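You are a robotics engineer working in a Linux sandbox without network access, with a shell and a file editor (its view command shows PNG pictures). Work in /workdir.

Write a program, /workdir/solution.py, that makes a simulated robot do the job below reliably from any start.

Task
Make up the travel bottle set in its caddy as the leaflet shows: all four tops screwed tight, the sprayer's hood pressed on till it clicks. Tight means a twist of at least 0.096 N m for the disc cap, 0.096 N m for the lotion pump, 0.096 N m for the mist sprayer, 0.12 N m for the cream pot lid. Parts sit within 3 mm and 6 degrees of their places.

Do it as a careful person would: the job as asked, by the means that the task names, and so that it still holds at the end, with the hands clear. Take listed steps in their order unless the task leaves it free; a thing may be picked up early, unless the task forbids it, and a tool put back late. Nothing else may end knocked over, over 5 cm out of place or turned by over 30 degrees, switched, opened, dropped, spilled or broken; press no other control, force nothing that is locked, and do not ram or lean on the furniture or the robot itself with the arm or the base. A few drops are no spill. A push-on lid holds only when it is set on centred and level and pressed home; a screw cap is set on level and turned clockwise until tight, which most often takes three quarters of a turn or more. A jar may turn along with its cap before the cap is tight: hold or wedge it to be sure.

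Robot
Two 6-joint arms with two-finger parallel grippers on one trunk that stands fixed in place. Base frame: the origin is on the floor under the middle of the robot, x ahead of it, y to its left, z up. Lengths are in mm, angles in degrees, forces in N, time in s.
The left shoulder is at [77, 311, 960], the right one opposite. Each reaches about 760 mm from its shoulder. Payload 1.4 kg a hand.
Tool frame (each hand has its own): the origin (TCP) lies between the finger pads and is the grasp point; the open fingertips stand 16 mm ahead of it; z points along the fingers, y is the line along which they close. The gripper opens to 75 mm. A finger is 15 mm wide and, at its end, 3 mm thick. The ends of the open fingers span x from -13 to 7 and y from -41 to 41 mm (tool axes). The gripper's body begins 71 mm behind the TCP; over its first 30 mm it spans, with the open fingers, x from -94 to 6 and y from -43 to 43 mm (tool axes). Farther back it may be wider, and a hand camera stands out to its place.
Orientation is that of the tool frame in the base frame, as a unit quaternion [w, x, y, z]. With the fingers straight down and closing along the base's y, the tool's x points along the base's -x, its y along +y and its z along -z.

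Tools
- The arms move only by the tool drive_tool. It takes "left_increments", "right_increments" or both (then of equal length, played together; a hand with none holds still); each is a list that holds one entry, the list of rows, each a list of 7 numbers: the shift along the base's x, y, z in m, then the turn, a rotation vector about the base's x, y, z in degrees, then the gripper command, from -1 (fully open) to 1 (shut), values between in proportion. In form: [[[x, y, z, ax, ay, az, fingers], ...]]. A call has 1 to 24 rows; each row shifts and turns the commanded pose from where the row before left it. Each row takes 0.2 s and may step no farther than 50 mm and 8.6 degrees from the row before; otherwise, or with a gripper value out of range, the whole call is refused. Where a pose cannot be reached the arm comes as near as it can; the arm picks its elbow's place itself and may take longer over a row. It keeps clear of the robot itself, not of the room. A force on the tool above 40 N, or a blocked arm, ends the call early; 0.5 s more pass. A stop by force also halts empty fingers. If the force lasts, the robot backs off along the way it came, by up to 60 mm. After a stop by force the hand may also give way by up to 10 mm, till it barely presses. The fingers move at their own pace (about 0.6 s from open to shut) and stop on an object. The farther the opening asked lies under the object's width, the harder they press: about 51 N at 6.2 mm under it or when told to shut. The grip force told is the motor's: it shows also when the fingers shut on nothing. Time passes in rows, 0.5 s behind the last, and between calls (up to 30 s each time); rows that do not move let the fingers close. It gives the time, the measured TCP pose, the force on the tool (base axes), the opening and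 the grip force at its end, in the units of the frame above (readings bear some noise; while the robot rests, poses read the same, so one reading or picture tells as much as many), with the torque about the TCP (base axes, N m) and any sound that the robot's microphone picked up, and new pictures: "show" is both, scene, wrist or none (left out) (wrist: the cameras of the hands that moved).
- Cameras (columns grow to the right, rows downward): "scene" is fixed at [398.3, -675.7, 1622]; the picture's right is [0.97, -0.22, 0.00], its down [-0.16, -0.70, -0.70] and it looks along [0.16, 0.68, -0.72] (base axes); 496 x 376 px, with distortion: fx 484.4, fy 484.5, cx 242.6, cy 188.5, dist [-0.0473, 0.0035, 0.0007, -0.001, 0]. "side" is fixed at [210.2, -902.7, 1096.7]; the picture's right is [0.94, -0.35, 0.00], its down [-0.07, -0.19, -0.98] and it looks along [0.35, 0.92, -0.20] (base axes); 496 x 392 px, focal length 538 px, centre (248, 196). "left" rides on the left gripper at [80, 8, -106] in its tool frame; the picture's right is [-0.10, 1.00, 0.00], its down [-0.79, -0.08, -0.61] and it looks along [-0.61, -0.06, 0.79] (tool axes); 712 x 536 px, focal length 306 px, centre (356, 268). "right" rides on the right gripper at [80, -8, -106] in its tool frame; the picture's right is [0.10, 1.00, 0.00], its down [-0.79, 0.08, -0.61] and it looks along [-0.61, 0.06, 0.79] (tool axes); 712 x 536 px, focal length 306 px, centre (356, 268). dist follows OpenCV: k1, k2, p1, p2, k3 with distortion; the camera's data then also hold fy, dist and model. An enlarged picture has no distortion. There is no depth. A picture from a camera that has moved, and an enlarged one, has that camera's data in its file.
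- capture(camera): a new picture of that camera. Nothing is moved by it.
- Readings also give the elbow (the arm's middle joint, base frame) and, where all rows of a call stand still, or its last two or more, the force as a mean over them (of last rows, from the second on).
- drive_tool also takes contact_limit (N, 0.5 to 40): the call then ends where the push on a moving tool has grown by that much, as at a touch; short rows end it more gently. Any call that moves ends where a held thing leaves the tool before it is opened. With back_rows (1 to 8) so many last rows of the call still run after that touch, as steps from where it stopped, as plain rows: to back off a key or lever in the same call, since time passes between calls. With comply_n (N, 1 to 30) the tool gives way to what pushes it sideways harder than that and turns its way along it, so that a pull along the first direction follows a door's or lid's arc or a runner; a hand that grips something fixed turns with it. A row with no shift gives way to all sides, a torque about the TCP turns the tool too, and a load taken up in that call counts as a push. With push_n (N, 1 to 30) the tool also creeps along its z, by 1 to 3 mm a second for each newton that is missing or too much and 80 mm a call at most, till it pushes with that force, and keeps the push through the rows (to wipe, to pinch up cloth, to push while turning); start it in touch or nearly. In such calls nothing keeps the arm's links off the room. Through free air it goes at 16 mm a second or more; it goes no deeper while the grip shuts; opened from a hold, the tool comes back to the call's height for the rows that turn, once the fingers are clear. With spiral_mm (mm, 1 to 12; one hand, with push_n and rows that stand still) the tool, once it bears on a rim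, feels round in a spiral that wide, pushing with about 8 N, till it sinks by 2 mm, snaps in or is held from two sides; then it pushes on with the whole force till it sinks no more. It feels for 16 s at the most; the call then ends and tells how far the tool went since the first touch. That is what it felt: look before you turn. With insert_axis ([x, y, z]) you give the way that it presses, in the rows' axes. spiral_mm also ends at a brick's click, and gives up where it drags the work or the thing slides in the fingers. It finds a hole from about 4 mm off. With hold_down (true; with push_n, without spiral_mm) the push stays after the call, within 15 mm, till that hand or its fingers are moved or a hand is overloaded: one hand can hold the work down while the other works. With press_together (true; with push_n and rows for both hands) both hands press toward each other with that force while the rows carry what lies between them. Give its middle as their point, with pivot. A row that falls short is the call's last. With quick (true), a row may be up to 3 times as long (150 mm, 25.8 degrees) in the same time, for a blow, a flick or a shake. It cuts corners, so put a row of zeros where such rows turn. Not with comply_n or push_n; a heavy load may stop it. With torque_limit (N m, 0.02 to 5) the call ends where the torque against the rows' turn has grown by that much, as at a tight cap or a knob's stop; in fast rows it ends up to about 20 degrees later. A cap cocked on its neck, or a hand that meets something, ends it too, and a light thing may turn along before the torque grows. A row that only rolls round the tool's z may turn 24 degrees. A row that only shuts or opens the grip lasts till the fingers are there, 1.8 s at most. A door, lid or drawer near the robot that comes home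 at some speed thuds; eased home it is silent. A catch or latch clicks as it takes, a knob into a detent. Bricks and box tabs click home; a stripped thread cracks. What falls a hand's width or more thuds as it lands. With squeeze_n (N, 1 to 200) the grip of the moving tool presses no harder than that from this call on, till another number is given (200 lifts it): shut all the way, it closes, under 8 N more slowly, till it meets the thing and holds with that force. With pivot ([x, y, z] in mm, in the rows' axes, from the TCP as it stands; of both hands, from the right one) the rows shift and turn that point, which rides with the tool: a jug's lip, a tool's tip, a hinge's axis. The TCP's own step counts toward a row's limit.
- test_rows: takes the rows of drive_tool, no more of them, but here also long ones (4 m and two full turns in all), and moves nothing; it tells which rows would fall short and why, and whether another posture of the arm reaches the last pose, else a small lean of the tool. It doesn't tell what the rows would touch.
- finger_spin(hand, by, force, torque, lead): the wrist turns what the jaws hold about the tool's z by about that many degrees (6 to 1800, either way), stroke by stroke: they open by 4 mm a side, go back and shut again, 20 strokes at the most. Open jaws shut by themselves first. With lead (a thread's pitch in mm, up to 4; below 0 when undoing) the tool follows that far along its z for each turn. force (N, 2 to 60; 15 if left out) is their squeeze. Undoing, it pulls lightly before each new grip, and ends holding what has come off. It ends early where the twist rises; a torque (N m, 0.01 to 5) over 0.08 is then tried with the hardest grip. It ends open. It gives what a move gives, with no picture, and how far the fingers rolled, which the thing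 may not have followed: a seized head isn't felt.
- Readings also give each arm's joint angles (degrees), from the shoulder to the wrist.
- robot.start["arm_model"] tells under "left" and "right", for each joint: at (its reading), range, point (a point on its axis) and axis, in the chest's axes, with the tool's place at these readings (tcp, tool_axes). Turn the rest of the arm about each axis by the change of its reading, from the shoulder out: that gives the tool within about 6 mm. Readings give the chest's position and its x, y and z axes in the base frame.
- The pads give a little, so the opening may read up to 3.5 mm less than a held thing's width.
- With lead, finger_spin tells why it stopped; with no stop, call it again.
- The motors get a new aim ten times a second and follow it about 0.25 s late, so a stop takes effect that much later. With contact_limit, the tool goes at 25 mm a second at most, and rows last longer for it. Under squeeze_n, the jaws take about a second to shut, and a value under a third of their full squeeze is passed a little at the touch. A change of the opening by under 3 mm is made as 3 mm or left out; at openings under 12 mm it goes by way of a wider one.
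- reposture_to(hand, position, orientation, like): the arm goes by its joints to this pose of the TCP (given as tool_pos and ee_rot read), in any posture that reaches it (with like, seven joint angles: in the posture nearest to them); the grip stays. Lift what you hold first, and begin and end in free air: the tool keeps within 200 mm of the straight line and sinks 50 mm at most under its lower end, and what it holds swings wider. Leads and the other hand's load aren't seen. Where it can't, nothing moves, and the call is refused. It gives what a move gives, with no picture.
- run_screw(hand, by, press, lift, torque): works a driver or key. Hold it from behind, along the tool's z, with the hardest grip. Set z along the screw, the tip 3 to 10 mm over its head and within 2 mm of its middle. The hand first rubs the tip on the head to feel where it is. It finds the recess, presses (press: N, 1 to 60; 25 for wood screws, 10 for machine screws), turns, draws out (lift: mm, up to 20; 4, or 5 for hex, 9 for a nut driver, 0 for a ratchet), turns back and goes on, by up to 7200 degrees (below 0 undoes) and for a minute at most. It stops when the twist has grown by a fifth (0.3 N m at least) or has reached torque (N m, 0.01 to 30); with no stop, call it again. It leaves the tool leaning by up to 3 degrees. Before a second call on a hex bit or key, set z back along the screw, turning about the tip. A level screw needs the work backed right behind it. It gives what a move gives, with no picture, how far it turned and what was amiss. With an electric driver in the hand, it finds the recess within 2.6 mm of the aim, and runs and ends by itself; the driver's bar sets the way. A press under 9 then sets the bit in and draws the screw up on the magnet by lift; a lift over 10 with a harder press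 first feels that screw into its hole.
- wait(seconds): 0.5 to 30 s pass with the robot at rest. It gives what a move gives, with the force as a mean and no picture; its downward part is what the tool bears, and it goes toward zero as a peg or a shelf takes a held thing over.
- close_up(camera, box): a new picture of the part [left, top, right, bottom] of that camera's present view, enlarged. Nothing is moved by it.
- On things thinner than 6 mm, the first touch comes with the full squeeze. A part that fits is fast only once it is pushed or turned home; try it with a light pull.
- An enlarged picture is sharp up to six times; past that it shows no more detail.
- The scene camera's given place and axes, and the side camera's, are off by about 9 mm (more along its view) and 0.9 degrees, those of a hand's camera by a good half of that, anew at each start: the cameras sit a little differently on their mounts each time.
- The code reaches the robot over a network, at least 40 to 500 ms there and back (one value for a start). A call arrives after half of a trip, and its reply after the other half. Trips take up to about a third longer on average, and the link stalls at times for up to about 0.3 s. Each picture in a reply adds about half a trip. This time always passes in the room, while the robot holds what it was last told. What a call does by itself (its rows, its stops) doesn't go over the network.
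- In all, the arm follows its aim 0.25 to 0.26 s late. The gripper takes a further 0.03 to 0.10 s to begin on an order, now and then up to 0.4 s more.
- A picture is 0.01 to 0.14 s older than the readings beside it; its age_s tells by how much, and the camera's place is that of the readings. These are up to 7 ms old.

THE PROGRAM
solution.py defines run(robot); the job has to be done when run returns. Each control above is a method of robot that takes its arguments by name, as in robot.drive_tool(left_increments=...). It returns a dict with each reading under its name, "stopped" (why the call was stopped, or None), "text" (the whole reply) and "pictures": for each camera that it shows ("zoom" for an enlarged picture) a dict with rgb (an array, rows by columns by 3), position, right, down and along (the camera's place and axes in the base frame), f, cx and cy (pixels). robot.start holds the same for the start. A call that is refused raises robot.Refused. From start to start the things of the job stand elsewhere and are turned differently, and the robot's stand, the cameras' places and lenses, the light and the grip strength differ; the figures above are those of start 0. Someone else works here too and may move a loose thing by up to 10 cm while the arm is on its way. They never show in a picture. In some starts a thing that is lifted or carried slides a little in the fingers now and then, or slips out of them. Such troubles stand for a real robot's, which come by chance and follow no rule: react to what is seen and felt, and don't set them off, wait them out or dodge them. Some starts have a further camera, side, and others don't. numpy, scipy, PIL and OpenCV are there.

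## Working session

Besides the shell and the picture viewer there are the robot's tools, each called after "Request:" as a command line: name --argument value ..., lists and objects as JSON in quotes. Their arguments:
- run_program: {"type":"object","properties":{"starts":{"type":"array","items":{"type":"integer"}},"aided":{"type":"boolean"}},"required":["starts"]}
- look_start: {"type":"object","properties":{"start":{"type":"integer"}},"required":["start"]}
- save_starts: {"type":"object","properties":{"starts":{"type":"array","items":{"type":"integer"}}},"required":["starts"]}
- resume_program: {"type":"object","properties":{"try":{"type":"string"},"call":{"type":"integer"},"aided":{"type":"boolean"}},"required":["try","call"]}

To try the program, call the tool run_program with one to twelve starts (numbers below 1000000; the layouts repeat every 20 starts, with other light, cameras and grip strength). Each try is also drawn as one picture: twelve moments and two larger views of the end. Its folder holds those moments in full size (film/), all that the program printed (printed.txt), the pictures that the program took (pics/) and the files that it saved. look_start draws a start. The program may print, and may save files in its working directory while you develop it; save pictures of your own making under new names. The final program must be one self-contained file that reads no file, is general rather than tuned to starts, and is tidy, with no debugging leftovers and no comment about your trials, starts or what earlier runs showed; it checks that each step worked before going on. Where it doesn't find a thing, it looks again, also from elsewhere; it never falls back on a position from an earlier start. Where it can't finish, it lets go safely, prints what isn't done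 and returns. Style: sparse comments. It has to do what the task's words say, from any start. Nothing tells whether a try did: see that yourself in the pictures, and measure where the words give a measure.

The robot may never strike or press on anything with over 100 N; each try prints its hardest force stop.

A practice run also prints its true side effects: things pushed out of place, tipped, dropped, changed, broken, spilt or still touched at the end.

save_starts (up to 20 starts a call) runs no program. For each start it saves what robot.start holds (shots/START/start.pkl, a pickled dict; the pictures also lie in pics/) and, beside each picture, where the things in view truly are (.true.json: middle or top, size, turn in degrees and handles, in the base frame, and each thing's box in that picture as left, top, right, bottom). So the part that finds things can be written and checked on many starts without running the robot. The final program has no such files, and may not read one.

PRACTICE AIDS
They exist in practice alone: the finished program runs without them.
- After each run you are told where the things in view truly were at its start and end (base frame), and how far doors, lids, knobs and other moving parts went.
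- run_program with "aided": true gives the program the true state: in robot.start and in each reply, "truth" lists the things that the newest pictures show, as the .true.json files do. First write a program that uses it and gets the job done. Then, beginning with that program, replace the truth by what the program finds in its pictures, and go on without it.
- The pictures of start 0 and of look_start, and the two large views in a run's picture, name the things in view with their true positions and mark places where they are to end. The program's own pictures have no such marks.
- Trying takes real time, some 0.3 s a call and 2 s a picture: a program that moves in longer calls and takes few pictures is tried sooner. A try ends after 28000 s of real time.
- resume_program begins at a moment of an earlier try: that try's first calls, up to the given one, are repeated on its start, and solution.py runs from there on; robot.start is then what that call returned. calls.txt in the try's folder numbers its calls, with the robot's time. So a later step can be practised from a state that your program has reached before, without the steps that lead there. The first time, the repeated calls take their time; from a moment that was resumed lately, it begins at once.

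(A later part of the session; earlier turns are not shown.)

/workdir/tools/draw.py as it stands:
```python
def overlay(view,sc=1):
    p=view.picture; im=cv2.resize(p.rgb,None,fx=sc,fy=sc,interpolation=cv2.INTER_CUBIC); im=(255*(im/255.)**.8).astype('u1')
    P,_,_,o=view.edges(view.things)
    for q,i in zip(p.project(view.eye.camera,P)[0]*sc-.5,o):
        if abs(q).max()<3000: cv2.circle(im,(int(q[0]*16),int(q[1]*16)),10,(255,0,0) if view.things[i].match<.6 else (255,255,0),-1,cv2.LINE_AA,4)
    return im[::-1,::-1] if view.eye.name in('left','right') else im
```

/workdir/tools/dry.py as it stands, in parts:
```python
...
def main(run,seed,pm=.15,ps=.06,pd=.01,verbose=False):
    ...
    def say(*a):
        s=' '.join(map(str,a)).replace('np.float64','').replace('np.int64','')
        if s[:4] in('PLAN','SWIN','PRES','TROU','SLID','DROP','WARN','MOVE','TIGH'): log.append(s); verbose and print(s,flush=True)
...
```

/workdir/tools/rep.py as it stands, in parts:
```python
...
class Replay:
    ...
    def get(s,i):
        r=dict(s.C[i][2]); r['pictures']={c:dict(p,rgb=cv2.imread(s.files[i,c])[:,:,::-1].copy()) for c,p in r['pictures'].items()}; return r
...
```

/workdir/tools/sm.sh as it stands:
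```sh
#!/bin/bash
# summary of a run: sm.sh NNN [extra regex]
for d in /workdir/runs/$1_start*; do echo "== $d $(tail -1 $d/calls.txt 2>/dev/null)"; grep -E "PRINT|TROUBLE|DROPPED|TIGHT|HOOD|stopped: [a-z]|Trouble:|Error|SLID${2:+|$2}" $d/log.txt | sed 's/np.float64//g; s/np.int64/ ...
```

Request:
run_program --starts '[2,3,6,14,15,16,17,18,19,0]' --aided true

```text
start 2: the program ran to its end; ended at 1771 s after 1102 calls; force stops 0; side effects: none; picture: runs/023_start2/film.png
truly, at the start (base frame, mm): green refill bottle middle [500.0, 235.0, 792.0], turned -90.0 degrees; orange refill bottle middle [500.0, 160.0, 792.0], turned -90.0 degrees; blue refill bottle middle [500.0, 85.0, 792.0], turned -90.0 degrees; pink cream pot middle [500.0, 5.0, 773.0], turned -90.0 degrees; disc cap middle [490.0, -75.0, 760.0], turned -90.0 degrees; lotion pump middle [656.0, -110.0, 803.0], turned -90.0 degrees; mist sprayer middle [660.0, -185.0, 802.0], turned -90.0 degrees; sprayer hood middle [555.0, -185.0, 761.0], turned 180.0 degrees; cream pot lid middle [480.0, -160.0, 756.0], turned -90.0 degrees; hair towel middle [576.0, 576.0, 763.0], its own corners [[556.0, 567.0, 745.0], [682.0, 479.0, 748.0], [667.0, 660.0, 745.0], [465.0, 712.0, 745.0]], 33% lying open
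truly, at the end (base frame, mm): green refill bottle middle [657.0, 210.0, 798.0], turned -94.0 degrees; orange refill bottle middle [653.0, 146.0, 798.0], turned -94.0 degrees; blue refill bottle middle [650.0, 83.0, 798.0], turned -95.0 degrees; pink cream pot middle [645.0, 17.0, 779.0], turned -96.0 degrees; disc cap middle [657.0, 210.0, 843.0], turned -47.0 degrees; lotion pump middle [649.0, 146.0, 820.0], turned -93.0 degrees; mist sprayer middle [650.0, 83.0, 819.0], turned -57.0 degrees; sprayer hood middle [650.0, 83.0, 861.0], turned -119.0 degrees; cream pot lid middle [645.0, 17.0, 803.0], turned -87.0 degrees; hair towel middle [576.0, 576.0, 763.0], its own corners [[556.0, 567.0, 745.0], [682.0, 479.0, 748.0], [667.0, 660.0, 745.0], [465.0, 712.0, 745.0]], 33% lying open; bottle caddy middle [651.0, 114.0, 765.0], turned -94.0 degrees
The set is made up.

start 3: the program ran to its end; ended at 1767 s after 1103 calls; force stops 0; side effects: none; picture: runs/023_start3/film.png
truly, at the start (base frame, mm): green refill bottle middle [500.0, 235.0, 792.0], turned -90.0 degrees; orange refill bottle middle [500.0, 160.0, 792.0], turned -90.0 degrees; blue refill bottle middle [500.0, 85.0, 792.0], turned -90.0 degrees; pink cream pot middle [500.0, 5.0, 773.0], turned -90.0 degrees; disc cap middle [490.0, -75.0, 760.0], turned -90.0 degrees; lotion pump middle [656.0, -110.0, 803.0], turned -90.0 degrees; mist sprayer middle [660.0, -185.0, 802.0], turned -90.0 degrees; sprayer hood middle [555.0, -185.0, 761.0], turned 180.0 degrees; cream pot lid middle [480.0, -160.0, 756.0], turned -90.0 degrees; hair towel middle [576.0, 576.0, 763.0], its own corners [[556.0, 567.0, 745.0], [682.0, 479.0, 748.0], [667.0, 660.0, 745.0], [465.0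, 712.0, 745.0]], 33% lying open
truly, at the end (base frame, mm): green refill bottle middle [658.0, 208.0, 798.0], turned -94.0 degrees; orange refill bottle middle [655.0, 143.0, 798.0], turned -93.0 degrees; blue refill bottle middle [650.0, 80.0, 798.0], turned -93.0 degrees; pink cream pot middle [646.0, 13.0, 779.0], turned -96.0 degrees; disc cap middle [658.0, 208.0, 843.0], turned -60.0 degrees; lotion pump middle [651.0, 143.0, 820.0], turned -92.0 degrees; mist sprayer middle [650.0, 80.0, 819.0], turned -37.0 degrees; sprayer hood middle [650.0, 80.0, 861.0], turned -175.0 degrees; cream pot lid middle [646.0, 13.0, 803.0], turned -73.0 degrees; hair towel middle [576.0, 576.0, 763.0], its own corners [[556.0, 567.0, 745.0], [682.0, 479.0, 748.0], [667.0, 660.0, 745.0], [465.0, 712.0, 745.0]], 33% lying open
The set is made up.

start 6: the program ran to its end; ended at 2094 s after 1207 calls; force stops 2, the hardest at 40 N; side effects: none; picture: runs/023_start6/film.png
truly, at the start (base frame, mm): green refill bottle middle [500.0, 235.0, 792.0], turned -90.0 degrees; orange refill bottle middle [500.0, 160.0, 792.0], turned -90.0 degrees; blue refill bottle middle [500.0, 85.0, 792.0], turned -90.0 degrees; pink cream pot middle [500.0, 5.0, 773.0], turned -90.0 degrees; disc cap middle [490.0, -75.0, 760.0], turned -90.0 degrees; lotion pump middle [656.0, -110.0, 803.0], turned -90.0 degrees; mist sprayer middle [660.0, -185.0, 802.0], turned -90.0 degrees; sprayer hood middle [555.0, -185.0, 761.0], turned 180.0 degrees; cream pot lid middle [480.0, -160.0, 756.0], turned -90.0 degrees; bottle caddy middle [655.0, 110.0, 765.0], turned -90.0 degrees; grey work board middle [575.0, 25.0, 777.0], turned -90.0 degrees
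truly, at the end (base frame, mm): green refill bottle middle [655.0, 208.0, 798.0], turned -93.0 degrees; orange refill bottle middle [654.0, 144.0, 798.0], turned -93.0 degrees; blue refill bottle middle [653.0, 80.0, 798.0], turned -91.0 degrees; pink cream pot middle [653.0, 14.0, 779.0], turned -91.0 degrees; disc cap middle [655.0, 208.0, 843.0], turned -48.0 degrees; lotion pump middle [651.0, 144.0, 820.0], turned -92.0 degrees; mist sprayer middle [653.0, 80.0, 819.0], turned -66.0 degrees; sprayer hood middle [589.0, 53.0, 761.0], turned -73.0 degrees; cream pot lid middle [480.0, -160.0, 756.0], turned -90.0 degrees; hair towel middle [576.0, 576.0, 763.0], its own corners [[556.0, 567.0, 745.0], [682.0, 479.0, 748.0], [667.0, 660.0, 745.0], [465.0, 712.0, 745.0]], 33% lying open; bottle caddy middle [654.0, 112.0, 765.0], turned -91.0 degrees
Stopped: the left arm was stopped on its way down.
Not done: hood, lid.

start 14: the program ran to its end; ended at 1630 s after 1049 calls; force stops 0; side effects: none; picture: runs/023_start14/film.png
truly, at the start (base frame, mm): green refill bottle middle [500.0, 235.0, 792.0], turned -90.0 degrees; orange refill bottle middle [500.0, 160.0, 792.0], turned -90.0 degrees; blue refill bottle middle [500.0, 85.0, 792.0], turned -90.0 degrees; pink cream pot middle [500.0, 5.0, 773.0], turned -90.0 degrees; disc cap middle [490.0, -75.0, 760.0], turned -90.0 degrees; lotion pump middle [656.0, -110.0, 803.0], turned -90.0 degrees; mist sprayer middle [660.0, -185.0, 802.0], turned -90.0 degrees; sprayer hood middle [555.0, -185.0, 761.0], turned 180.0 degrees; cream pot lid middle [480.0, -160.0, 756.0], turned -90.0 degrees; grey work board middle [575.0, 25.0, 777.0], turned -90.0 degrees; bottle caddy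 middle [655.0, 110.0, 765.0], turned -90.0 degrees
truly, at the end (base frame, mm): green refill bottle middle [656.0, 208.0, 798.0], turned -93.0 degrees; orange refill bottle middle [653.0, 143.0, 798.0], turned -95.0 degrees; blue refill bottle middle [651.0, 79.0, 798.0], turned -93.0 degrees; pink cream pot middle [648.0, 13.0, 779.0], turned -95.0 degrees; disc cap middle [656.0, 208.0, 843.0], turned -48.0 degrees; lotion pump middle [650.0, 143.0, 820.0], turned -94.0 degrees; mist sprayer middle [651.0, 79.0, 819.0], turned -35.0 degrees; sprayer hood middle [651.0, 79.0, 861.0], turned -118.0 degrees; cream pot lid middle [648.0, 13.0, 803.0], turned -86.0 degrees; hair towel middle [576.0, 576.0, 763.0], its own corners [[556.0, 567.0, 745.0], [682.0, 479.0, 748.0], [667.0, 660.0, 745.0], [465.0, 712.0, 745.0]], 33% lying open
The set is made up.

start 15: the program ran to its end; ended at 1824 s after 1107 calls; force stops 0; side effects: none; picture: runs/023_start15/film.png
truly, at the start (base frame, mm): green refill bottle middle [500.0, 235.0, 792.0], turned -90.0 degrees; orange refill bottle middle [500.0, 160.0, 792.0], turned -90.0 degrees; blue refill bottle middle [500.0, 85.0, 792.0], turned -90.0 degrees; pink cream pot middle [500.0, 5.0, 773.0], turned -90.0 degrees; disc cap middle [490.0, -75.0, 760.0], turned -90.0 degrees; lotion pump middle [656.0, -110.0, 803.0], turned -90.0 degrees; mist sprayer middle [660.0, -185.0, 802.0], turned -90.0 degrees; sprayer hood middle [555.0, -185.0, 761.0], turned 180.0 degrees; cream pot lid middle [480.0, -160.0, 756.0], turned -90.0 degrees; grey work board middle [575.0, 25.0, 777.0], turned -90.0 degrees; bottle caddy middle [655.0, 110.0, 765.0], turned -90.0 degrees
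truly, at the end (base frame, mm): green refill bottle middle [662.0, 209.0, 798.0], turned -94.0 degrees; orange refill bottle middle [658.0, 145.0, 798.0], turned -94.0 degrees; blue refill bottle middle [653.0, 81.0, 798.0], turned -95.0 degrees; pink cream pot middle [650.0, 15.0, 779.0], turned -96.0 degrees; disc cap middle [662.0, 209.0, 843.0], turned -62.0 degrees; lotion pump middle [654.0, 146.0, 820.0], turned -93.0 degrees; mist sprayer middle [653.0, 81.0, 819.0], turned -38.0 degrees; sprayer hood middle [653.0, 81.0, 861.0], turned 178.0 degrees; cream pot lid middle [650.0, 15.0, 803.0], turned -59.0 degrees; hair towel middle [576.0, 576.0, 763.0], its own corners [[556.0, 567.0, 745.0], [682.0, 479.0, 748.0], [667.0, 660.0, 745.0], [465.0, 712.0, 745.0]], 33% lying open; bottle caddy middle [656.0, 113.0, 765.0], turned -94.0 degrees
The set is made up.

start 16: the program ran to its end; ended at 2090 s after 1120 calls; force stops 0; side effects: none; picture: runs/023_start16/film.png
truly, at the start (base frame, mm): green refill bottle middle [500.0, 235.0, 792.0], turned -90.0 degrees; orange refill bottle middle [500.0, 160.0, 792.0], turned -90.0 degrees; blue refill bottle middle [500.0, 85.0, 792.0], turned -90.0 degrees; pink cream pot middle [500.0, 5.0, 773.0], turned -90.0 degrees; disc cap middle [490.0, -75.0, 760.0], turned -90.0 degrees; lotion pump middle [656.0, -110.0, 803.0], turned -90.0 degrees; mist sprayer middle [660.0, -185.0, 802.0], turned -90.0 degrees; sprayer hood middle [555.0, -185.0, 761.0], turned 180.0 degrees; cream pot lid middle [480.0, -160.0, 756.0], turned -90.0 degrees; grey work board middle [575.0, 25.0, 777.0], turned -90.0 degrees
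truly, at the end (base frame, mm): green refill bottle middle [662.0, 210.0, 798.0], turned -94.0 degrees; orange refill bottle middle [657.0, 146.0, 798.0], turned -93.0 degrees; blue refill bottle middle [653.0, 82.0, 798.0], turned -94.0 degrees; pink cream pot middle [649.0, 16.0, 779.0], turned -96.0 degrees; disc cap middle [662.0, 210.0, 843.0], turned -62.0 degrees; lotion pump middle [654.0, 146.0, 820.0], turned -92.0 degrees; mist sprayer middle [653.0, 82.0, 819.0], turned -40.0 degrees; sprayer hood middle [653.0, 82.0, 861.0], turned -172.0 degrees; cream pot lid middle [649.0, 16.0, 803.0], turned -97.0 degrees; hair towel middle [576.0, 576.0, 763.0], its own corners [[556.0, 567.0, 745.0], [682.0, 479.0, 748.0], [667.0, 660.0, 745.0], [465.0, 712.0, 745.0]], 33% lying open; bottle caddy middle [656.0, 114.0, 765.0], turned -94.0 degrees
The set is made up.

start 17: the program ran to its end; ended at 1809 s after 1126 calls; force stops 0; side effects: none; picture: runs/023_start17/film.png
truly, at the start (base frame, mm): green refill bottle middle [500.0, 235.0, 792.0], turned -90.0 degrees; orange refill bottle middle [500.0, 160.0, 792.0], turned -90.0 degrees; blue refill bottle middle [500.0, 85.0, 792.0], turned -90.0 degrees; pink cream pot middle [500.0, 5.0, 773.0], turned -90.0 degrees; disc cap middle [490.0, -75.0, 760.0], turned -90.0 degrees; lotion pump middle [656.0, -110.0, 803.0], turned -90.0 degrees; mist sprayer middle [660.0, -185.0, 802.0], turned -90.0 degrees; sprayer hood middle [555.0, -185.0, 761.0], turned 180.0 degrees; cream pot lid middle [480.0, -160.0, 756.0], turned -90.0 degrees; grey work board middle [575.0, 25.0, 777.0], turned -90.0 degrees; bottle caddy middle [655.0, 110.0, 765.0], turned -90.0 degrees
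truly, at the end (base frame, mm): green refill bottle middle [656.0, 208.0, 798.0], turned -93.0 degrees; orange refill bottle middle [652.0, 143.0, 798.0], turned -95.0 degrees; blue refill bottle middle [649.0, 79.0, 798.0], turned -93.0 degrees; pink cream pot middle [645.0, 13.0, 779.0], turned -95.0 degrees; disc cap middle [656.0, 208.0, 843.0], turned -54.0 degrees; lotion pump middle [648.0, 143.0, 820.0], turned -89.0 degrees; mist sprayer middle [649.0, 79.0, 819.0], turned -55.0 degrees; sprayer hood middle [649.0, 79.0, 861.0], turned -175.0 degrees; cream pot lid middle [645.0, 13.0, 803.0], turned -47.0 degrees; hair towel middle [576.0, 576.0, 763.0], its own corners [[556.0, 567.0, 745.0], [682.0, 479.0, 748.0], [667.0, 660.0, 745.0], [465.0, 712.0, 745.0]], 33% lying open; bottle caddy middle [650.0, 111.0, 765.0], turned -93.0 degrees
The set is made up.

start 18: the program ran to its end; ended at 1814 s after 903 calls; force stops 0; side effects: tb mister is still touched; picture: runs/023_start18/film.png
truly, at the start (base frame, mm): green refill bottle middle [500.0, 235.0, 792.0], turned -90.0 degrees; orange refill bottle middle [500.0, 160.0, 792.0], turned -90.0 degrees; blue refill bottle middle [500.0, 85.0, 792.0], turned -90.0 degrees; pink cream pot middle [500.0, 5.0, 773.0], turned -90.0 degrees; disc cap middle [490.0, -75.0, 760.0], turned -90.0 degrees; lotion pump middle [656.0, -110.0, 803.0], turned -90.0 degrees; mist sprayer middle [660.0, -185.0, 802.0], turned -90.0 degrees; sprayer hood middle [555.0, -185.0, 761.0], turned 180.0 degrees; cream pot lid middle [480.0, -160.0, 756.0], turned -90.0 degrees; grey work board middle [575.0, 25.0, 777.0], turned -90.0 degrees; bottle caddy middle [655.0, 110.0, 765.0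], turned -90.0 degrees
truly, at the end (base frame, mm): green refill bottle middle [660.0, 208.0, 798.0], turned -93.0 degrees; orange refill bottle middle [657.0, 143.0, 798.0], turned -95.0 degrees; blue refill bottle middle [645.0, -202.0, 866.0], turned -102.0 degrees; pink cream pot middle [651.0, 13.0, 779.0], turned -93.0 degrees; disc cap middle [660.0, 208.0, 843.0], turned -58.0 degrees; lotion pump middle [653.0, 143.0, 820.0], turned -94.0 degrees; mist sprayer middle [655.0, -197.0, 891.0], turned -53.0 degrees; sprayer hood middle [555.0, -185.0, 761.0], turned 180.0 degrees; cream pot lid middle [480.0, -160.0, 756.0], turned -90.0 degrees; grey work board middle [575.0, 25.0, 777.0], turned -90.0 degrees; bottle leaflet middle [852.0, -44.0, 873.0], turned -87.0 degrees; bottle caddy middle [655.0, 111.0, 765.0], turned -93.0 degrees; hair towel middle [576.0, 576.0, 763.0], its own corners [[556.0, 567.0, 745.0], [682.0, 479.0, 748.0], [667.0, 660.0, 745.0], [465.0, 712.0, 745.0]], 33% lying open; pin cup middle [698.0, -167.0, 484.0], turned 180.0 degrees
Stopped: the blue is not where it was.
The right hand is not clear: the right arm was stopped: stopped in row 5 (right hand): the arm was blocked; the commanded pose is now the measured one.
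Not done: sprayer, hood, lid.

start 19: the program ran to its end; ended at 1960 s after 1116 calls; force stops 0; side effects: none; picture: runs/023_start19/film.png
truly, at the start (base frame, mm): green refill bottle middle [500.0, 235.0, 792.0], turned -90.0 degrees; orange refill bottle middle [500.0, 160.0, 792.0], turned -90.0 degrees; blue refill bottle middle [500.0, 85.0, 792.0], turned -90.0 degrees; pink cream pot middle [500.0, 5.0, 773.0], turned -90.0 degrees; disc cap middle [490.0, -75.0, 760.0], turned -90.0 degrees; lotion pump middle [656.0, -110.0, 803.0], turned -90.0 degrees; mist sprayer middle [660.0, -185.0, 802.0], turned -90.0 degrees; sprayer hood middle [555.0, -185.0, 761.0], turned 180.0 degrees; cream pot lid middle [480.0, -160.0, 756.0], turned -90.0 degrees; bottle caddy middle [655.0, 110.0, 765.0], turned -90.0 degrees; grey work board middle [575.0, 25.0, 777.0], turned -90.0 degrees
truly, at the end (base frame, mm): green refill bottle middle [657.0, 207.0, 798.0], turned -92.0 degrees; orange refill bottle middle [655.0, 144.0, 798.0], turned -92.0 degrees; blue refill bottle middle [652.0, 79.0, 798.0], turned -92.0 degrees; pink cream pot middle [650.0, 13.0, 779.0], turned -94.0 degrees; disc cap middle [657.0, 207.0, 843.0], turned -42.0 degrees; lotion pump middle [651.0, 143.0, 820.0], turned -87.0 degrees; mist sprayer middle [652.0, 79.0, 819.0], turned -45.0 degrees; sprayer hood middle [652.0, 79.0, 861.0], turned -174.0 degrees; cream pot lid middle [650.0, 13.0, 803.0], turned -50.0 degrees; hair towel middle [576.0, 576.0, 763.0], its own corners [[556.0, 567.0, 745.0], [682.0, 479.0, 748.0], [667.0, 660.0, 745.0], [465.0, 712.0, 745.0]], 33% lying open; bottle caddy middle [654.0, 111.0, 765.0], turned -92.0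 degrees
The set is made up.

start 0: the program ran to its end; ended at 1909 s after 1107 calls; force stops 0; side effects: none; picture: runs/023_start0/film.png
truly, at the start (base frame, mm): green refill bottle middle [500.0, 235.0, 792.0], turned -90.0 degrees; orange refill bottle middle [500.0, 160.0, 792.0], turned -90.0 degrees; blue refill bottle middle [500.0, 85.0, 792.0], turned -90.0 degrees; pink cream pot middle [500.0, 5.0, 773.0], turned -90.0 degrees; disc cap middle [490.0, -75.0, 760.0], turned -90.0 degrees; lotion pump middle [656.0, -110.0, 803.0], turned -90.0 degrees; mist sprayer middle [660.0, -185.0, 802.0], turned -90.0 degrees; sprayer hood middle [555.0, -185.0, 761.0], turned 180.0 degrees; cream pot lid middle [480.0, -160.0, 756.0], turned -90.0 degrees; hair towel middle [576.0, 576.0, 763.0], its own corners [[556.0, 567.0, 745.0], [682.0, 479.0, 748.0], [667.0, 660.0, 745.0], [465.0, 712.0, 745.0]], 33% lying open
truly, at the end (base frame, mm): green refill bottle middle [655.0, 209.0, 798.0], turned -92.0 degrees; orange refill bottle middle [653.0, 146.0, 798.0], turned -92.0 degrees; blue refill bottle middle [649.0, 82.0, 798.0], turned -94.0 degrees; pink cream pot middle [647.0, 15.0, 779.0], turned -95.0 degrees; disc cap middle [655.0, 209.0, 843.0], turned -66.0 degrees; lotion pump middle [649.0, 146.0, 820.0], turned -85.0 degrees; mist sprayer middle [649.0, 82.0, 819.0], turned -41.0 degrees; sprayer hood middle [649.0, 82.0, 861.0], turned -137.0 degrees; cream pot lid middle [647.0, 15.0, 803.0], turned -42.0 degrees; hair towel middle [576.0, 576.0, 763.0], its own corners [[556.0, 567.0, 745.0], [682.0, 479.0, 748.0], [667.0, 660.0, 745.0], [465.0, 712.0, 745.0]], 33% lying open
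The set is made up.
```

```bash
cd /workdir && tools/sm.sh 023 "poor look" | grep -v "TIGHT\|HOOD\|made up" | cut -c1-170
```

```text
== /workdir/runs/023_start0 1107 1908.8 s drive_tool
SLID orange [ 1.71 -0.02  1.3  -0.19 -3.49 -0.05]
SLID orange [ 0.76 -0.06  1.74  0.09 -1.82  0.03]
SLID disc [-0.83 -0.24  2.32 -0.04  1.8   0.05]
== /workdir/runs/023_start14 1049 1630.0 s drive_tool
SLID pump [-2.89 -0.05 -0.38 -0.04 -1.81 -0.37]
SLID hood [-3.1  -0.53  5.98  0.49  2.21 -0.13]
== /workdir/runs/023_start15 1107 1823.7 s drive_tool
SLID hood [-0.07  0.14  0.62  0.12  2.83 -0.16]
== /workdir/runs/023_start16 1120 2089.7 s drive_tool
SLID hood [-0.29  0.25  0.38  0.01  2.6  -0.02]
SLID hood [-0.9   0.03  0.75 -0.06  2.9   0.08]
== /workdir/runs/023_start17 1126 1809.2 s drive_tool
SLID hood [-1.14  0.25  1.13  0.25  4.64 -0.32]
== /workdir/runs/023_start18 903 1814.0 s drive_tool
SLID pump [ 2.48 -0.07  0.4   0.03 -2.37 -0.46]
      poor look 0.48
      poor look 0.48
      poor look 0.57
      poor look 0.42
      poor look 0.41
      poor look 0.52
      poor look 0.40
      poor look 0.34
  #618 drive_tool stopped: stopped in row 3 (right hand): the arm was blocked; the commanded pose is now the measured one {'stopped in row 3 (right hand)': 'the arm was b
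TROUBLE ['sprayer'] the right arm was stopped on its way down
  #661 drive_tool stopped: stopped in row 3 (right hand): the arm was blocked; the commanded pose is now the measured one {'stopped in row 3 (right hand)': 'the arm was b
TROUBLE ['sprayer'] the right arm was stopped on its way down
      poor look 0.54
      poor look 0.55
      poor look 0.61
TROUBLE ['sprayer'] the blue is not where it was
TROUBLE ['sprayer'] the blue is not where it was
TROUBLE ['sprayer'] the blue is not where it was
TROUBLE ['sprayer'] the blue is not where it was
PRINT Stopped: the blue is not where it was.
      poor look 0.43
      poor look 0.41
  #832 drive_tool stopped: stopped in row 13 (right hand): the arm was blocked; the commanded pose is now the measured one {'stopped in row 13 (right hand)': 'the arm was
      poor look 0.54
SLID sprayer [ 0.05  0.09  3.76  0.79  9.02 -0.32]
      poor look 0.52
      poor look 0.51
      poor look 0.52
      poor look 0.61
  #856 drive_tool stopped: stopped in row 13 (right hand): the arm was blocked; the commanded pose is now the measured one {'stopped in row 13 (right hand)': 'the arm was
      poor look 0.37
      poor look 0.51
      poor look 0.53
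      poor look 0.52
      poor look 0.51
      poor look 0.60
  #877 drive_tool stopped: stopped in row 13 (right hand): the arm was blocked; the commanded pose is now the measured one {'stopped in row 13 (right hand)': 'the arm was
      poor look 0.46
      poor look 0.49
  #893 drive_tool stopped: stopped in row 14 (right hand): the arm was blocked; the commanded pose is now the measured one {'stopped in row 14 (right hand)': 'the arm was
      poor look 0.49
      poor look 0.52
      poor look 0.49
  #903 drive_tool stopped: stopped in row 5 (right hand): the arm was blocked; the commanded pose is now the measured one {'stopped in row 5 (right hand)': 'the arm was b
PRINT The right hand is not clear: the right arm was stopped: stopped in row 5 (right hand): the arm was blocked; the commanded pose is now the measured one.
PRINT Not done: sprayer, hood, lid.
== /workdir/runs/023_start19 1116 1960.1 s drive_tool
== /workdir/runs/023_start2 1102 1770.5 s drive_tool
SLID hood [-6.1  -0.42  2.09  0.07 -0.19 -0.36]
== /workdir/runs/023_start3 1103 1766.8 s drive_tool
SLID hood [ 1.37  0.11 -2.1  -0.47  0.68  0.46]
== /workdir/runs/023_start6 1207 2093.6 s drive_tool
SLID orange [ 1.33 -0.04  3.63 -0.34 -6.71  0.2 ]
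SLID blue [ 3.9   0.    3.52  0.19 -6.65  0.22]
SLID disc [-2.08 -0.06  2.2   0.    1.87 -0.  ]
SLID hood [-4.26 -0.63  5.92  0.82  2.53 -0.97]
SLID hood [-1.97  0.18  3.19  0.04 -1.18 -0.04]
SLID hood [-3.24 -0.48  6.59  0.22 -2.34 -0.25]
TROUBLE ['hood'] the hood is not where it was
TROUBLE ['hood'] the hood is not where it was
TROUBLE ['hood'] the hood is not where it was
  #1068 drive_tool stopped: stopped in row 14 (left hand): the arm was blocked (hand on something outside); the commanded pose is now the measured one {'stopped in row 14
TROUBLE ['hood'] the hood does not click
  #1109 drive_tool stopped: stopped in row 13 (left hand): the arm was blocked (hand on something outside); the commanded pose is now the measured one {'stopped in row 13
  #1141 drive_tool stopped: stopped in row 11 (left hand): the arm was blocked (hand on something outside); the commanded pose is now the measured one {'stopped in row 11
TROUBLE ['hood'] the hood does not click
  #1188 drive_tool stopped: stopped in row 8 (left hand): the force on the tool passed its limit at 40 N (the readings are from after the stop); the commanded pose is now
TROUBLE ['hood'] the left arm was stopped on its way down
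PRINT Stopped: the left arm was stopped on its way down.
  #1204 drive_tool stopped: stopped in row 2 (left hand): the force on the tool passed its limit at 40 N (the readings are from after the stop); the commanded pose is now
PRINT Not done: hood, lid.
```

```bash
cd /workdir && awk '/PLAN hood/{p=1} p' runs/023_start6/log.txt | grep -v "caddy est\|blue est\|sprayer est" | sed 's/np.float64//g; s/np.int64//g' | cut -c1-210 | head -75
```

```text
PLAN hood left ((-48), 50) sprayer [ 0.   0.  18.4]
#790 t=1338 look left innov [ 0.01  1.17  0.79 -0.01 -0.04  0.01] all 0.89 board:1.00/52 hood:0.87/102[ 0.5  0.1 -0.   0.  -0.  -0. ] 1.0s
      hood est-true [-0.3  0.1 -0.2] lean 0.0/0 yaw -2/180.0 [748.0, 773.0]
#792 t=1341 look left innov [-0.3   0.69  0.38 -0.03 -0.07 -0.08] all 0.82 board:1.00/11 hood:0.65/103[ 0.4 -1.3 -0.   0.  -0.  -0. ] 1.5s
      hood est-true [ 0.2 -1.2 -0.2] lean 0.0/0 yaw -2/180.0 [748.0, 773.0]
      closed hood 25.2 [ 1.24 -0.99  4.8  -0.36 -0.24  0.32]
      closed hood 25.8 [-1.05 -0.   -1.57  0.06  0.2  -0.16]
#802 t=1358 look left innov [-0.58  0.41 -0.55  0.    0.06  0.01] all 0.85 board:0.86/21 hood:0.53/75[-0.6  0.4 -0.8  0.   0.1  0. ] 1.0s
      hood est-true [-1.5  1.2 -1.6] lean 0.8/2 yaw -2/-179.0 [756.0, 783.0]
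      hold hood None match 0.53 -> 0.78 [-2.39 -0.18  2.87  0.48  4.52 -0.63]
      hold hood 0 match 0.53 -> 0.88 [-4.26 -0.63  5.92  0.82  2.53 -0.97]
SLID hood [-4.26 -0.63  5.92  0.82  2.53 -0.97]
#805 t=1366 look left innov [-0.13 -0.18 -0.25 -0.    0.04 -0.03] all 0.88 board:1.00/28 caddy:0.87/235[-0.3  0.7 -0.  -0.  -0.  -0.2] blue:0.95/80[-0.4  0.8  0.   0.  -0.  -2.5] hood:0.93/71[-0.1 -0.1 -0.1 -0.
      hood est-true [ 2.8  0.7 -1.1] lean 0.5/2 yaw 64/-113.0 [875.0, 902.0]
#808 t=1370 look left innov [ 0.17 -0.01 -0.07 -0.07 -0.02  0.03] all 0.91 board:1.00/25 caddy:0.90/197[-0.2  0.1  0.   0.  -0.   0. ] blue:0.99/80[-0.2 -0.   0.   0.  -0.  -0.1] hood:0.92/72[ 0.2 -0.  -0.1 -0.
      hood est-true [ 2.5  0.7 -1.4] lean 0.3/3 yaw 62/-115.0 [874.0, 901.0]
      sink 19.2 aim 16.9 [ 0.24  0.31  0.   -0.02 -0.    0.01] 0
      sink 17.3 aim 12.9 [ 0.4  -0.02  0.   -0.11 -0.02  0.04] 0
      sink 10.3 aim 17.3 [-5.25  1.81  0.    0.59  1.84 -0.33] 2
      sink 10.1 aim 6.3 [ 0.87  0.22  0.    0.12 -0.02  0.09] 0
      sink 4.0 aim 2.3 [ 0.45 -1.21  0.   -0.28  0.11 -0.39] 0
      sink 4.0 aim -1.7 [ 2.13 -1.22  0.   -0.56 -0.64  0.07] 0
      sink 3.6 aim 4.0 [-0.31 -0.11  0.   -0.05  0.25 -0.1 ] 2
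      sink 2.5 aim 3.6 [-0.58 -0.58  0.    0.08  0.33 -0.15] 3.5
      sink 1.8 aim 2.5 [-1.8  -0.88  0.   -0.15  0.64 -0.32] 5.0
   landed hood 4.6 0
#825 t=1393 look left innov [ 0.19 -0.02  0.56  0.02 -0.01 -0.03] all 0.89 board:0.96/26 caddy:0.90/168[ 0.  -0.4 -0.   0.  -0.   0. ] blue:1.00/77[-0.4  0.3 -0.  -0.  -0.   2.5] hood:0.64/72[ 0.2  0.   0.6 -0.
      hood est-true [ 2.6  0.4 -1.7] lean 0.2/5 yaw 66/-111.0 [880.0, 908.0]
      hold hood None match 0.64 -> 0.88 [-1.97  0.18  3.19  0.04 -1.18 -0.04]
SLID hood [-1.97  0.18  3.19  0.04 -1.18 -0.04]
#828 t=1396 look left innov [-0.22 -0.15 -0.75 -0.04  0.07 -0.02] all 0.90 board:0.97/33 caddy:0.90/243[ 0.4  0.3  0.   0.  -0.  -0. ] blue:0.96/82[ 0.4  0.3  0.   0.   0.  -0.2] hood:0.82/72[-0.2 -0.2 -0.7 -0.
      hood est-true [ 6.4  2.2 -2.1] lean 0.3/3 yaw 65/-113.0 [879.0, 907.0]
#831 t=1400 look left innov [ 0.21 -0.06  0.22 -0.02 -0.03  0.01] all 0.92 board:1.00/30 caddy:0.90/257[-0.3 -0.2 -0.  -0.  -0.  -0. ] blue:0.96/84[-0.3 -0.1 -0.   0.   0.   0.1] hood:0.82/72[ 0.2 -0.1  0.2 -0.
      hood est-true [ 6.7  2.4 -2.5] lean 0.2/4 yaw 64/-113.0 [875.0, 903.0]
      sink 15.6 aim 17.0 [ 0.13 -0.25  0.   -0.11  0.   -0.13] 0
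      sink 13.6 aim 13.0 [ 1.15 -0.9   0.   -0.31 -0.3  -0.13] 0
      sink 9.2 aim 9.0 [ 0.55 -0.35  0.   -0.22 -0.27 -0.07] 0
      sink 8.0 aim 5.0 [ 0.81 -0.7   0.   -0.36 -0.31 -0.02] 0
      sink 3.5 aim 1.0 [ 0.16 -0.46  0.   -0.31 -0.3  -0.11] 0
      sink 2.8 aim -3.0 [ 1.68 -1.25  0.   -0.47 -0.58  0.03] 0
      sink 2.1 aim 2.8 [ 0.53 -0.95  0.   -0.04 -0.09 -0.23] 2
      sink 1.4 aim 2.1 [ 0.37 -0.95  0.   -0.15 -0.01 -0.04] 3.5
      sink 0.6 aim 1.4 [-0.93 -0.84  0.   -0.21  0.39 -0.15] 5.0
   landed hood 3.3 0
#849 t=1424 look left innov [-0.   -0.1   0.38 -0.02  0.02  0.01] all 0.90 board:0.97/32 caddy:0.90/202[ 0.1 -0.1 -0.  -0.  -0.  -0. ] blue:0.96/81[ 0.4 -0.4  0.  -0.   0.   0.2] hood:0.60/72[ 0.  -0.   0.1 -0.
      hood est-true [ 5.5  1.4 -2.3] lean 0.1/8 yaw 64/-113.0 [880.0, 911.0]
      hold hood None match 0.60 -> 0.68 [-0.81 -0.05  2.23 -0.09  0.61  0.11]
      hold hood 0 match 0.60 -> 0.78 [-3.24 -0.48  6.59  0.22 -2.34 -0.25]
      hold hood 18 match 0.60 -> 0.54 [ 0.37 -0.1   5.69 -0.17 13.5  -0.49]
      hold hood -18 match 0.60 -> 0.67 [-3.82 -0.41  7.73 -0.21 -2.86  0.68]
SLID hood [-3.24 -0.48  6.59  0.22 -2.34 -0.25]
#852 t=1429 look left innov [-0.09  0.06 -0.3   0.01  0.01 -0.01] all 0.90 board:1.00/36 caddy:0.90/300[ 0.  -0.3  0.   0.   0.   0.1] blue:0.95/84[ 0.1 -0.4  0.   0.   0.   0.1] hood:0.66/74[-0.1 -0.  -0.3  0.
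      hood est-true [12.2  3.4 -4.4] lean 0.2/6 yaw 65/-113.0 [882.0, 911.0]
      hold hood None match 0.66 -> 0.80 [-0.26 -0.32  0.47  0.09 -0.   -0.1 ]
      hold hood 0 match 0.66 -> 0.74 [-0.12 -0.28  0.16 -0.37  0.08  0.03]
      hold hood 18 match 0.66 -> 0.52 [ 4.88  0.63 -4.67 -0.5  16.74  0.43]
      hold hood -18 match 0.66 -> 0.69 [-1.18 -0.2   2.24 -0.12 -1.09  0.57]
#855 t=1433 look left innov [ 0.02  0.07 -0.19 -0.01 -0.    0.  ] all 0.91 board:0.97/37 caddy:0.89/369[ 0.1 -0.   0.   0.   0.  -0. ] blue:0.98/84[ 0.1 -0.  -0.   0.   0.  -0.1] hood:0.66/74[ 0.   0.1 -0.2 -0.
      hood est-true [12.6  3.  -4. ] lean 0.2/6 yaw 65/-113.0 [873.0, 902.0]
      hold hood None match 0.66 -> 0.73 [-0.04 -0.19  0.04  0.15  0.45 -0.17]
      hold hood 0 match 0.66 -> 0.69 [-0.58 -0.19  1.11 -0.06 -0.12 -0.01]
      hold hood 18 match 0.66 -> 0.67 [-1.31 -0.36  3.96 -0.39  6.19  1.24]
      hold hood -18 match 0.66 -> 0.65 [-1.94 -0.3   3.83 -0.06 -2.47  0.53]
      sink 21.1 aim 17.1 [ 0.72 -0.77  0.   -0.09 -0.1  -0.03] 0
      sink 16.4 aim 13.1 [ 0.84 -0.81  0.   -0.09 -0.1  -0.04] 0
      sink 13.5 aim 9.1 [ 1.74 -1.14  0.   -0.25 -0.38  0.09] 0
      sink 11.0 aim 13.5 [-0.98 -0.36  0.    0.03  0.43 -0.17] 2
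      sink 0.9 aim 11.0 [-6.38  1.83  0.    0.58  1.97 -0.31] 3.5
      sink -1.0 aim -3.1 [ 0.6  -0.09 -0.   -0.02 -0.24  0.1 ] 0
      sink -1.6 aim -7.1 [ 0.67 -0.91 -0.   -0.13 -0.47 -0.11] 0
      sink -2.5 aim -1.6 [-0.95 -0.97 -0.    0.06  0.32  0.06] 2
      sink -3.7 aim -2.5 [-3.76 -0.14 -0.    0.2   0.96 -0.19] 3.5
      sink -5.4 aim -3.7 [-3.97 -0.61 -0.    0.12  1.11 -0.36] 5.0
   landed hood -2.6 2
#870 t=1455 look left innov [ 0.24 -0.11 -0.22 -0.06 -0.01  0.  ] all 0.90 board:1.00/36 caddy:0.93/551[-0.2  0.5  0.  -0.  -0.   0.1] hood:0.55/101[-0.2  0.8 -0.8  0.1  0.1 -0. ] 1.2s
```

```bash
cd /workdir && cat > tools/crop.py <<'E'
import sys,cv2,numpy as np,glob
sys.path.insert(0,'/workdir/tools')
from rep import Replay
run=sys.argv[1]; x0,y0,x1,y1,k=map(int,sys.argv[2].split(',')); R=Replay('/workdir/runs/'+run); cols=[]
for n in map(int,sys.argv[3:]):
    raw=list(R.get(n)['pictures'].values())[0]['rgb'][:,:,::-1]; ov=cv2.imread('/workdir/runs/%s/ov/%03d.jpg'%(run,n))
    raw=((raw/255.)**.7*255).astype('u1')
    c=np.vstack([cv2.resize(i[y0:y1,x0:x1],None,fx=k,fy=k,interpolation=cv2.INTER_CUBIC) for i in (raw,ov)]); cv2.putText(c,str(n),(4,14),0,.5,(0,255,255)); cols.append(c)
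cv2.imwrite('/tmp/m.png',np.hstack(cols))
E
python tools/crop.py 023_start6 290,170,420,330,3 792 802 825 849
```

```text
(no output)
```

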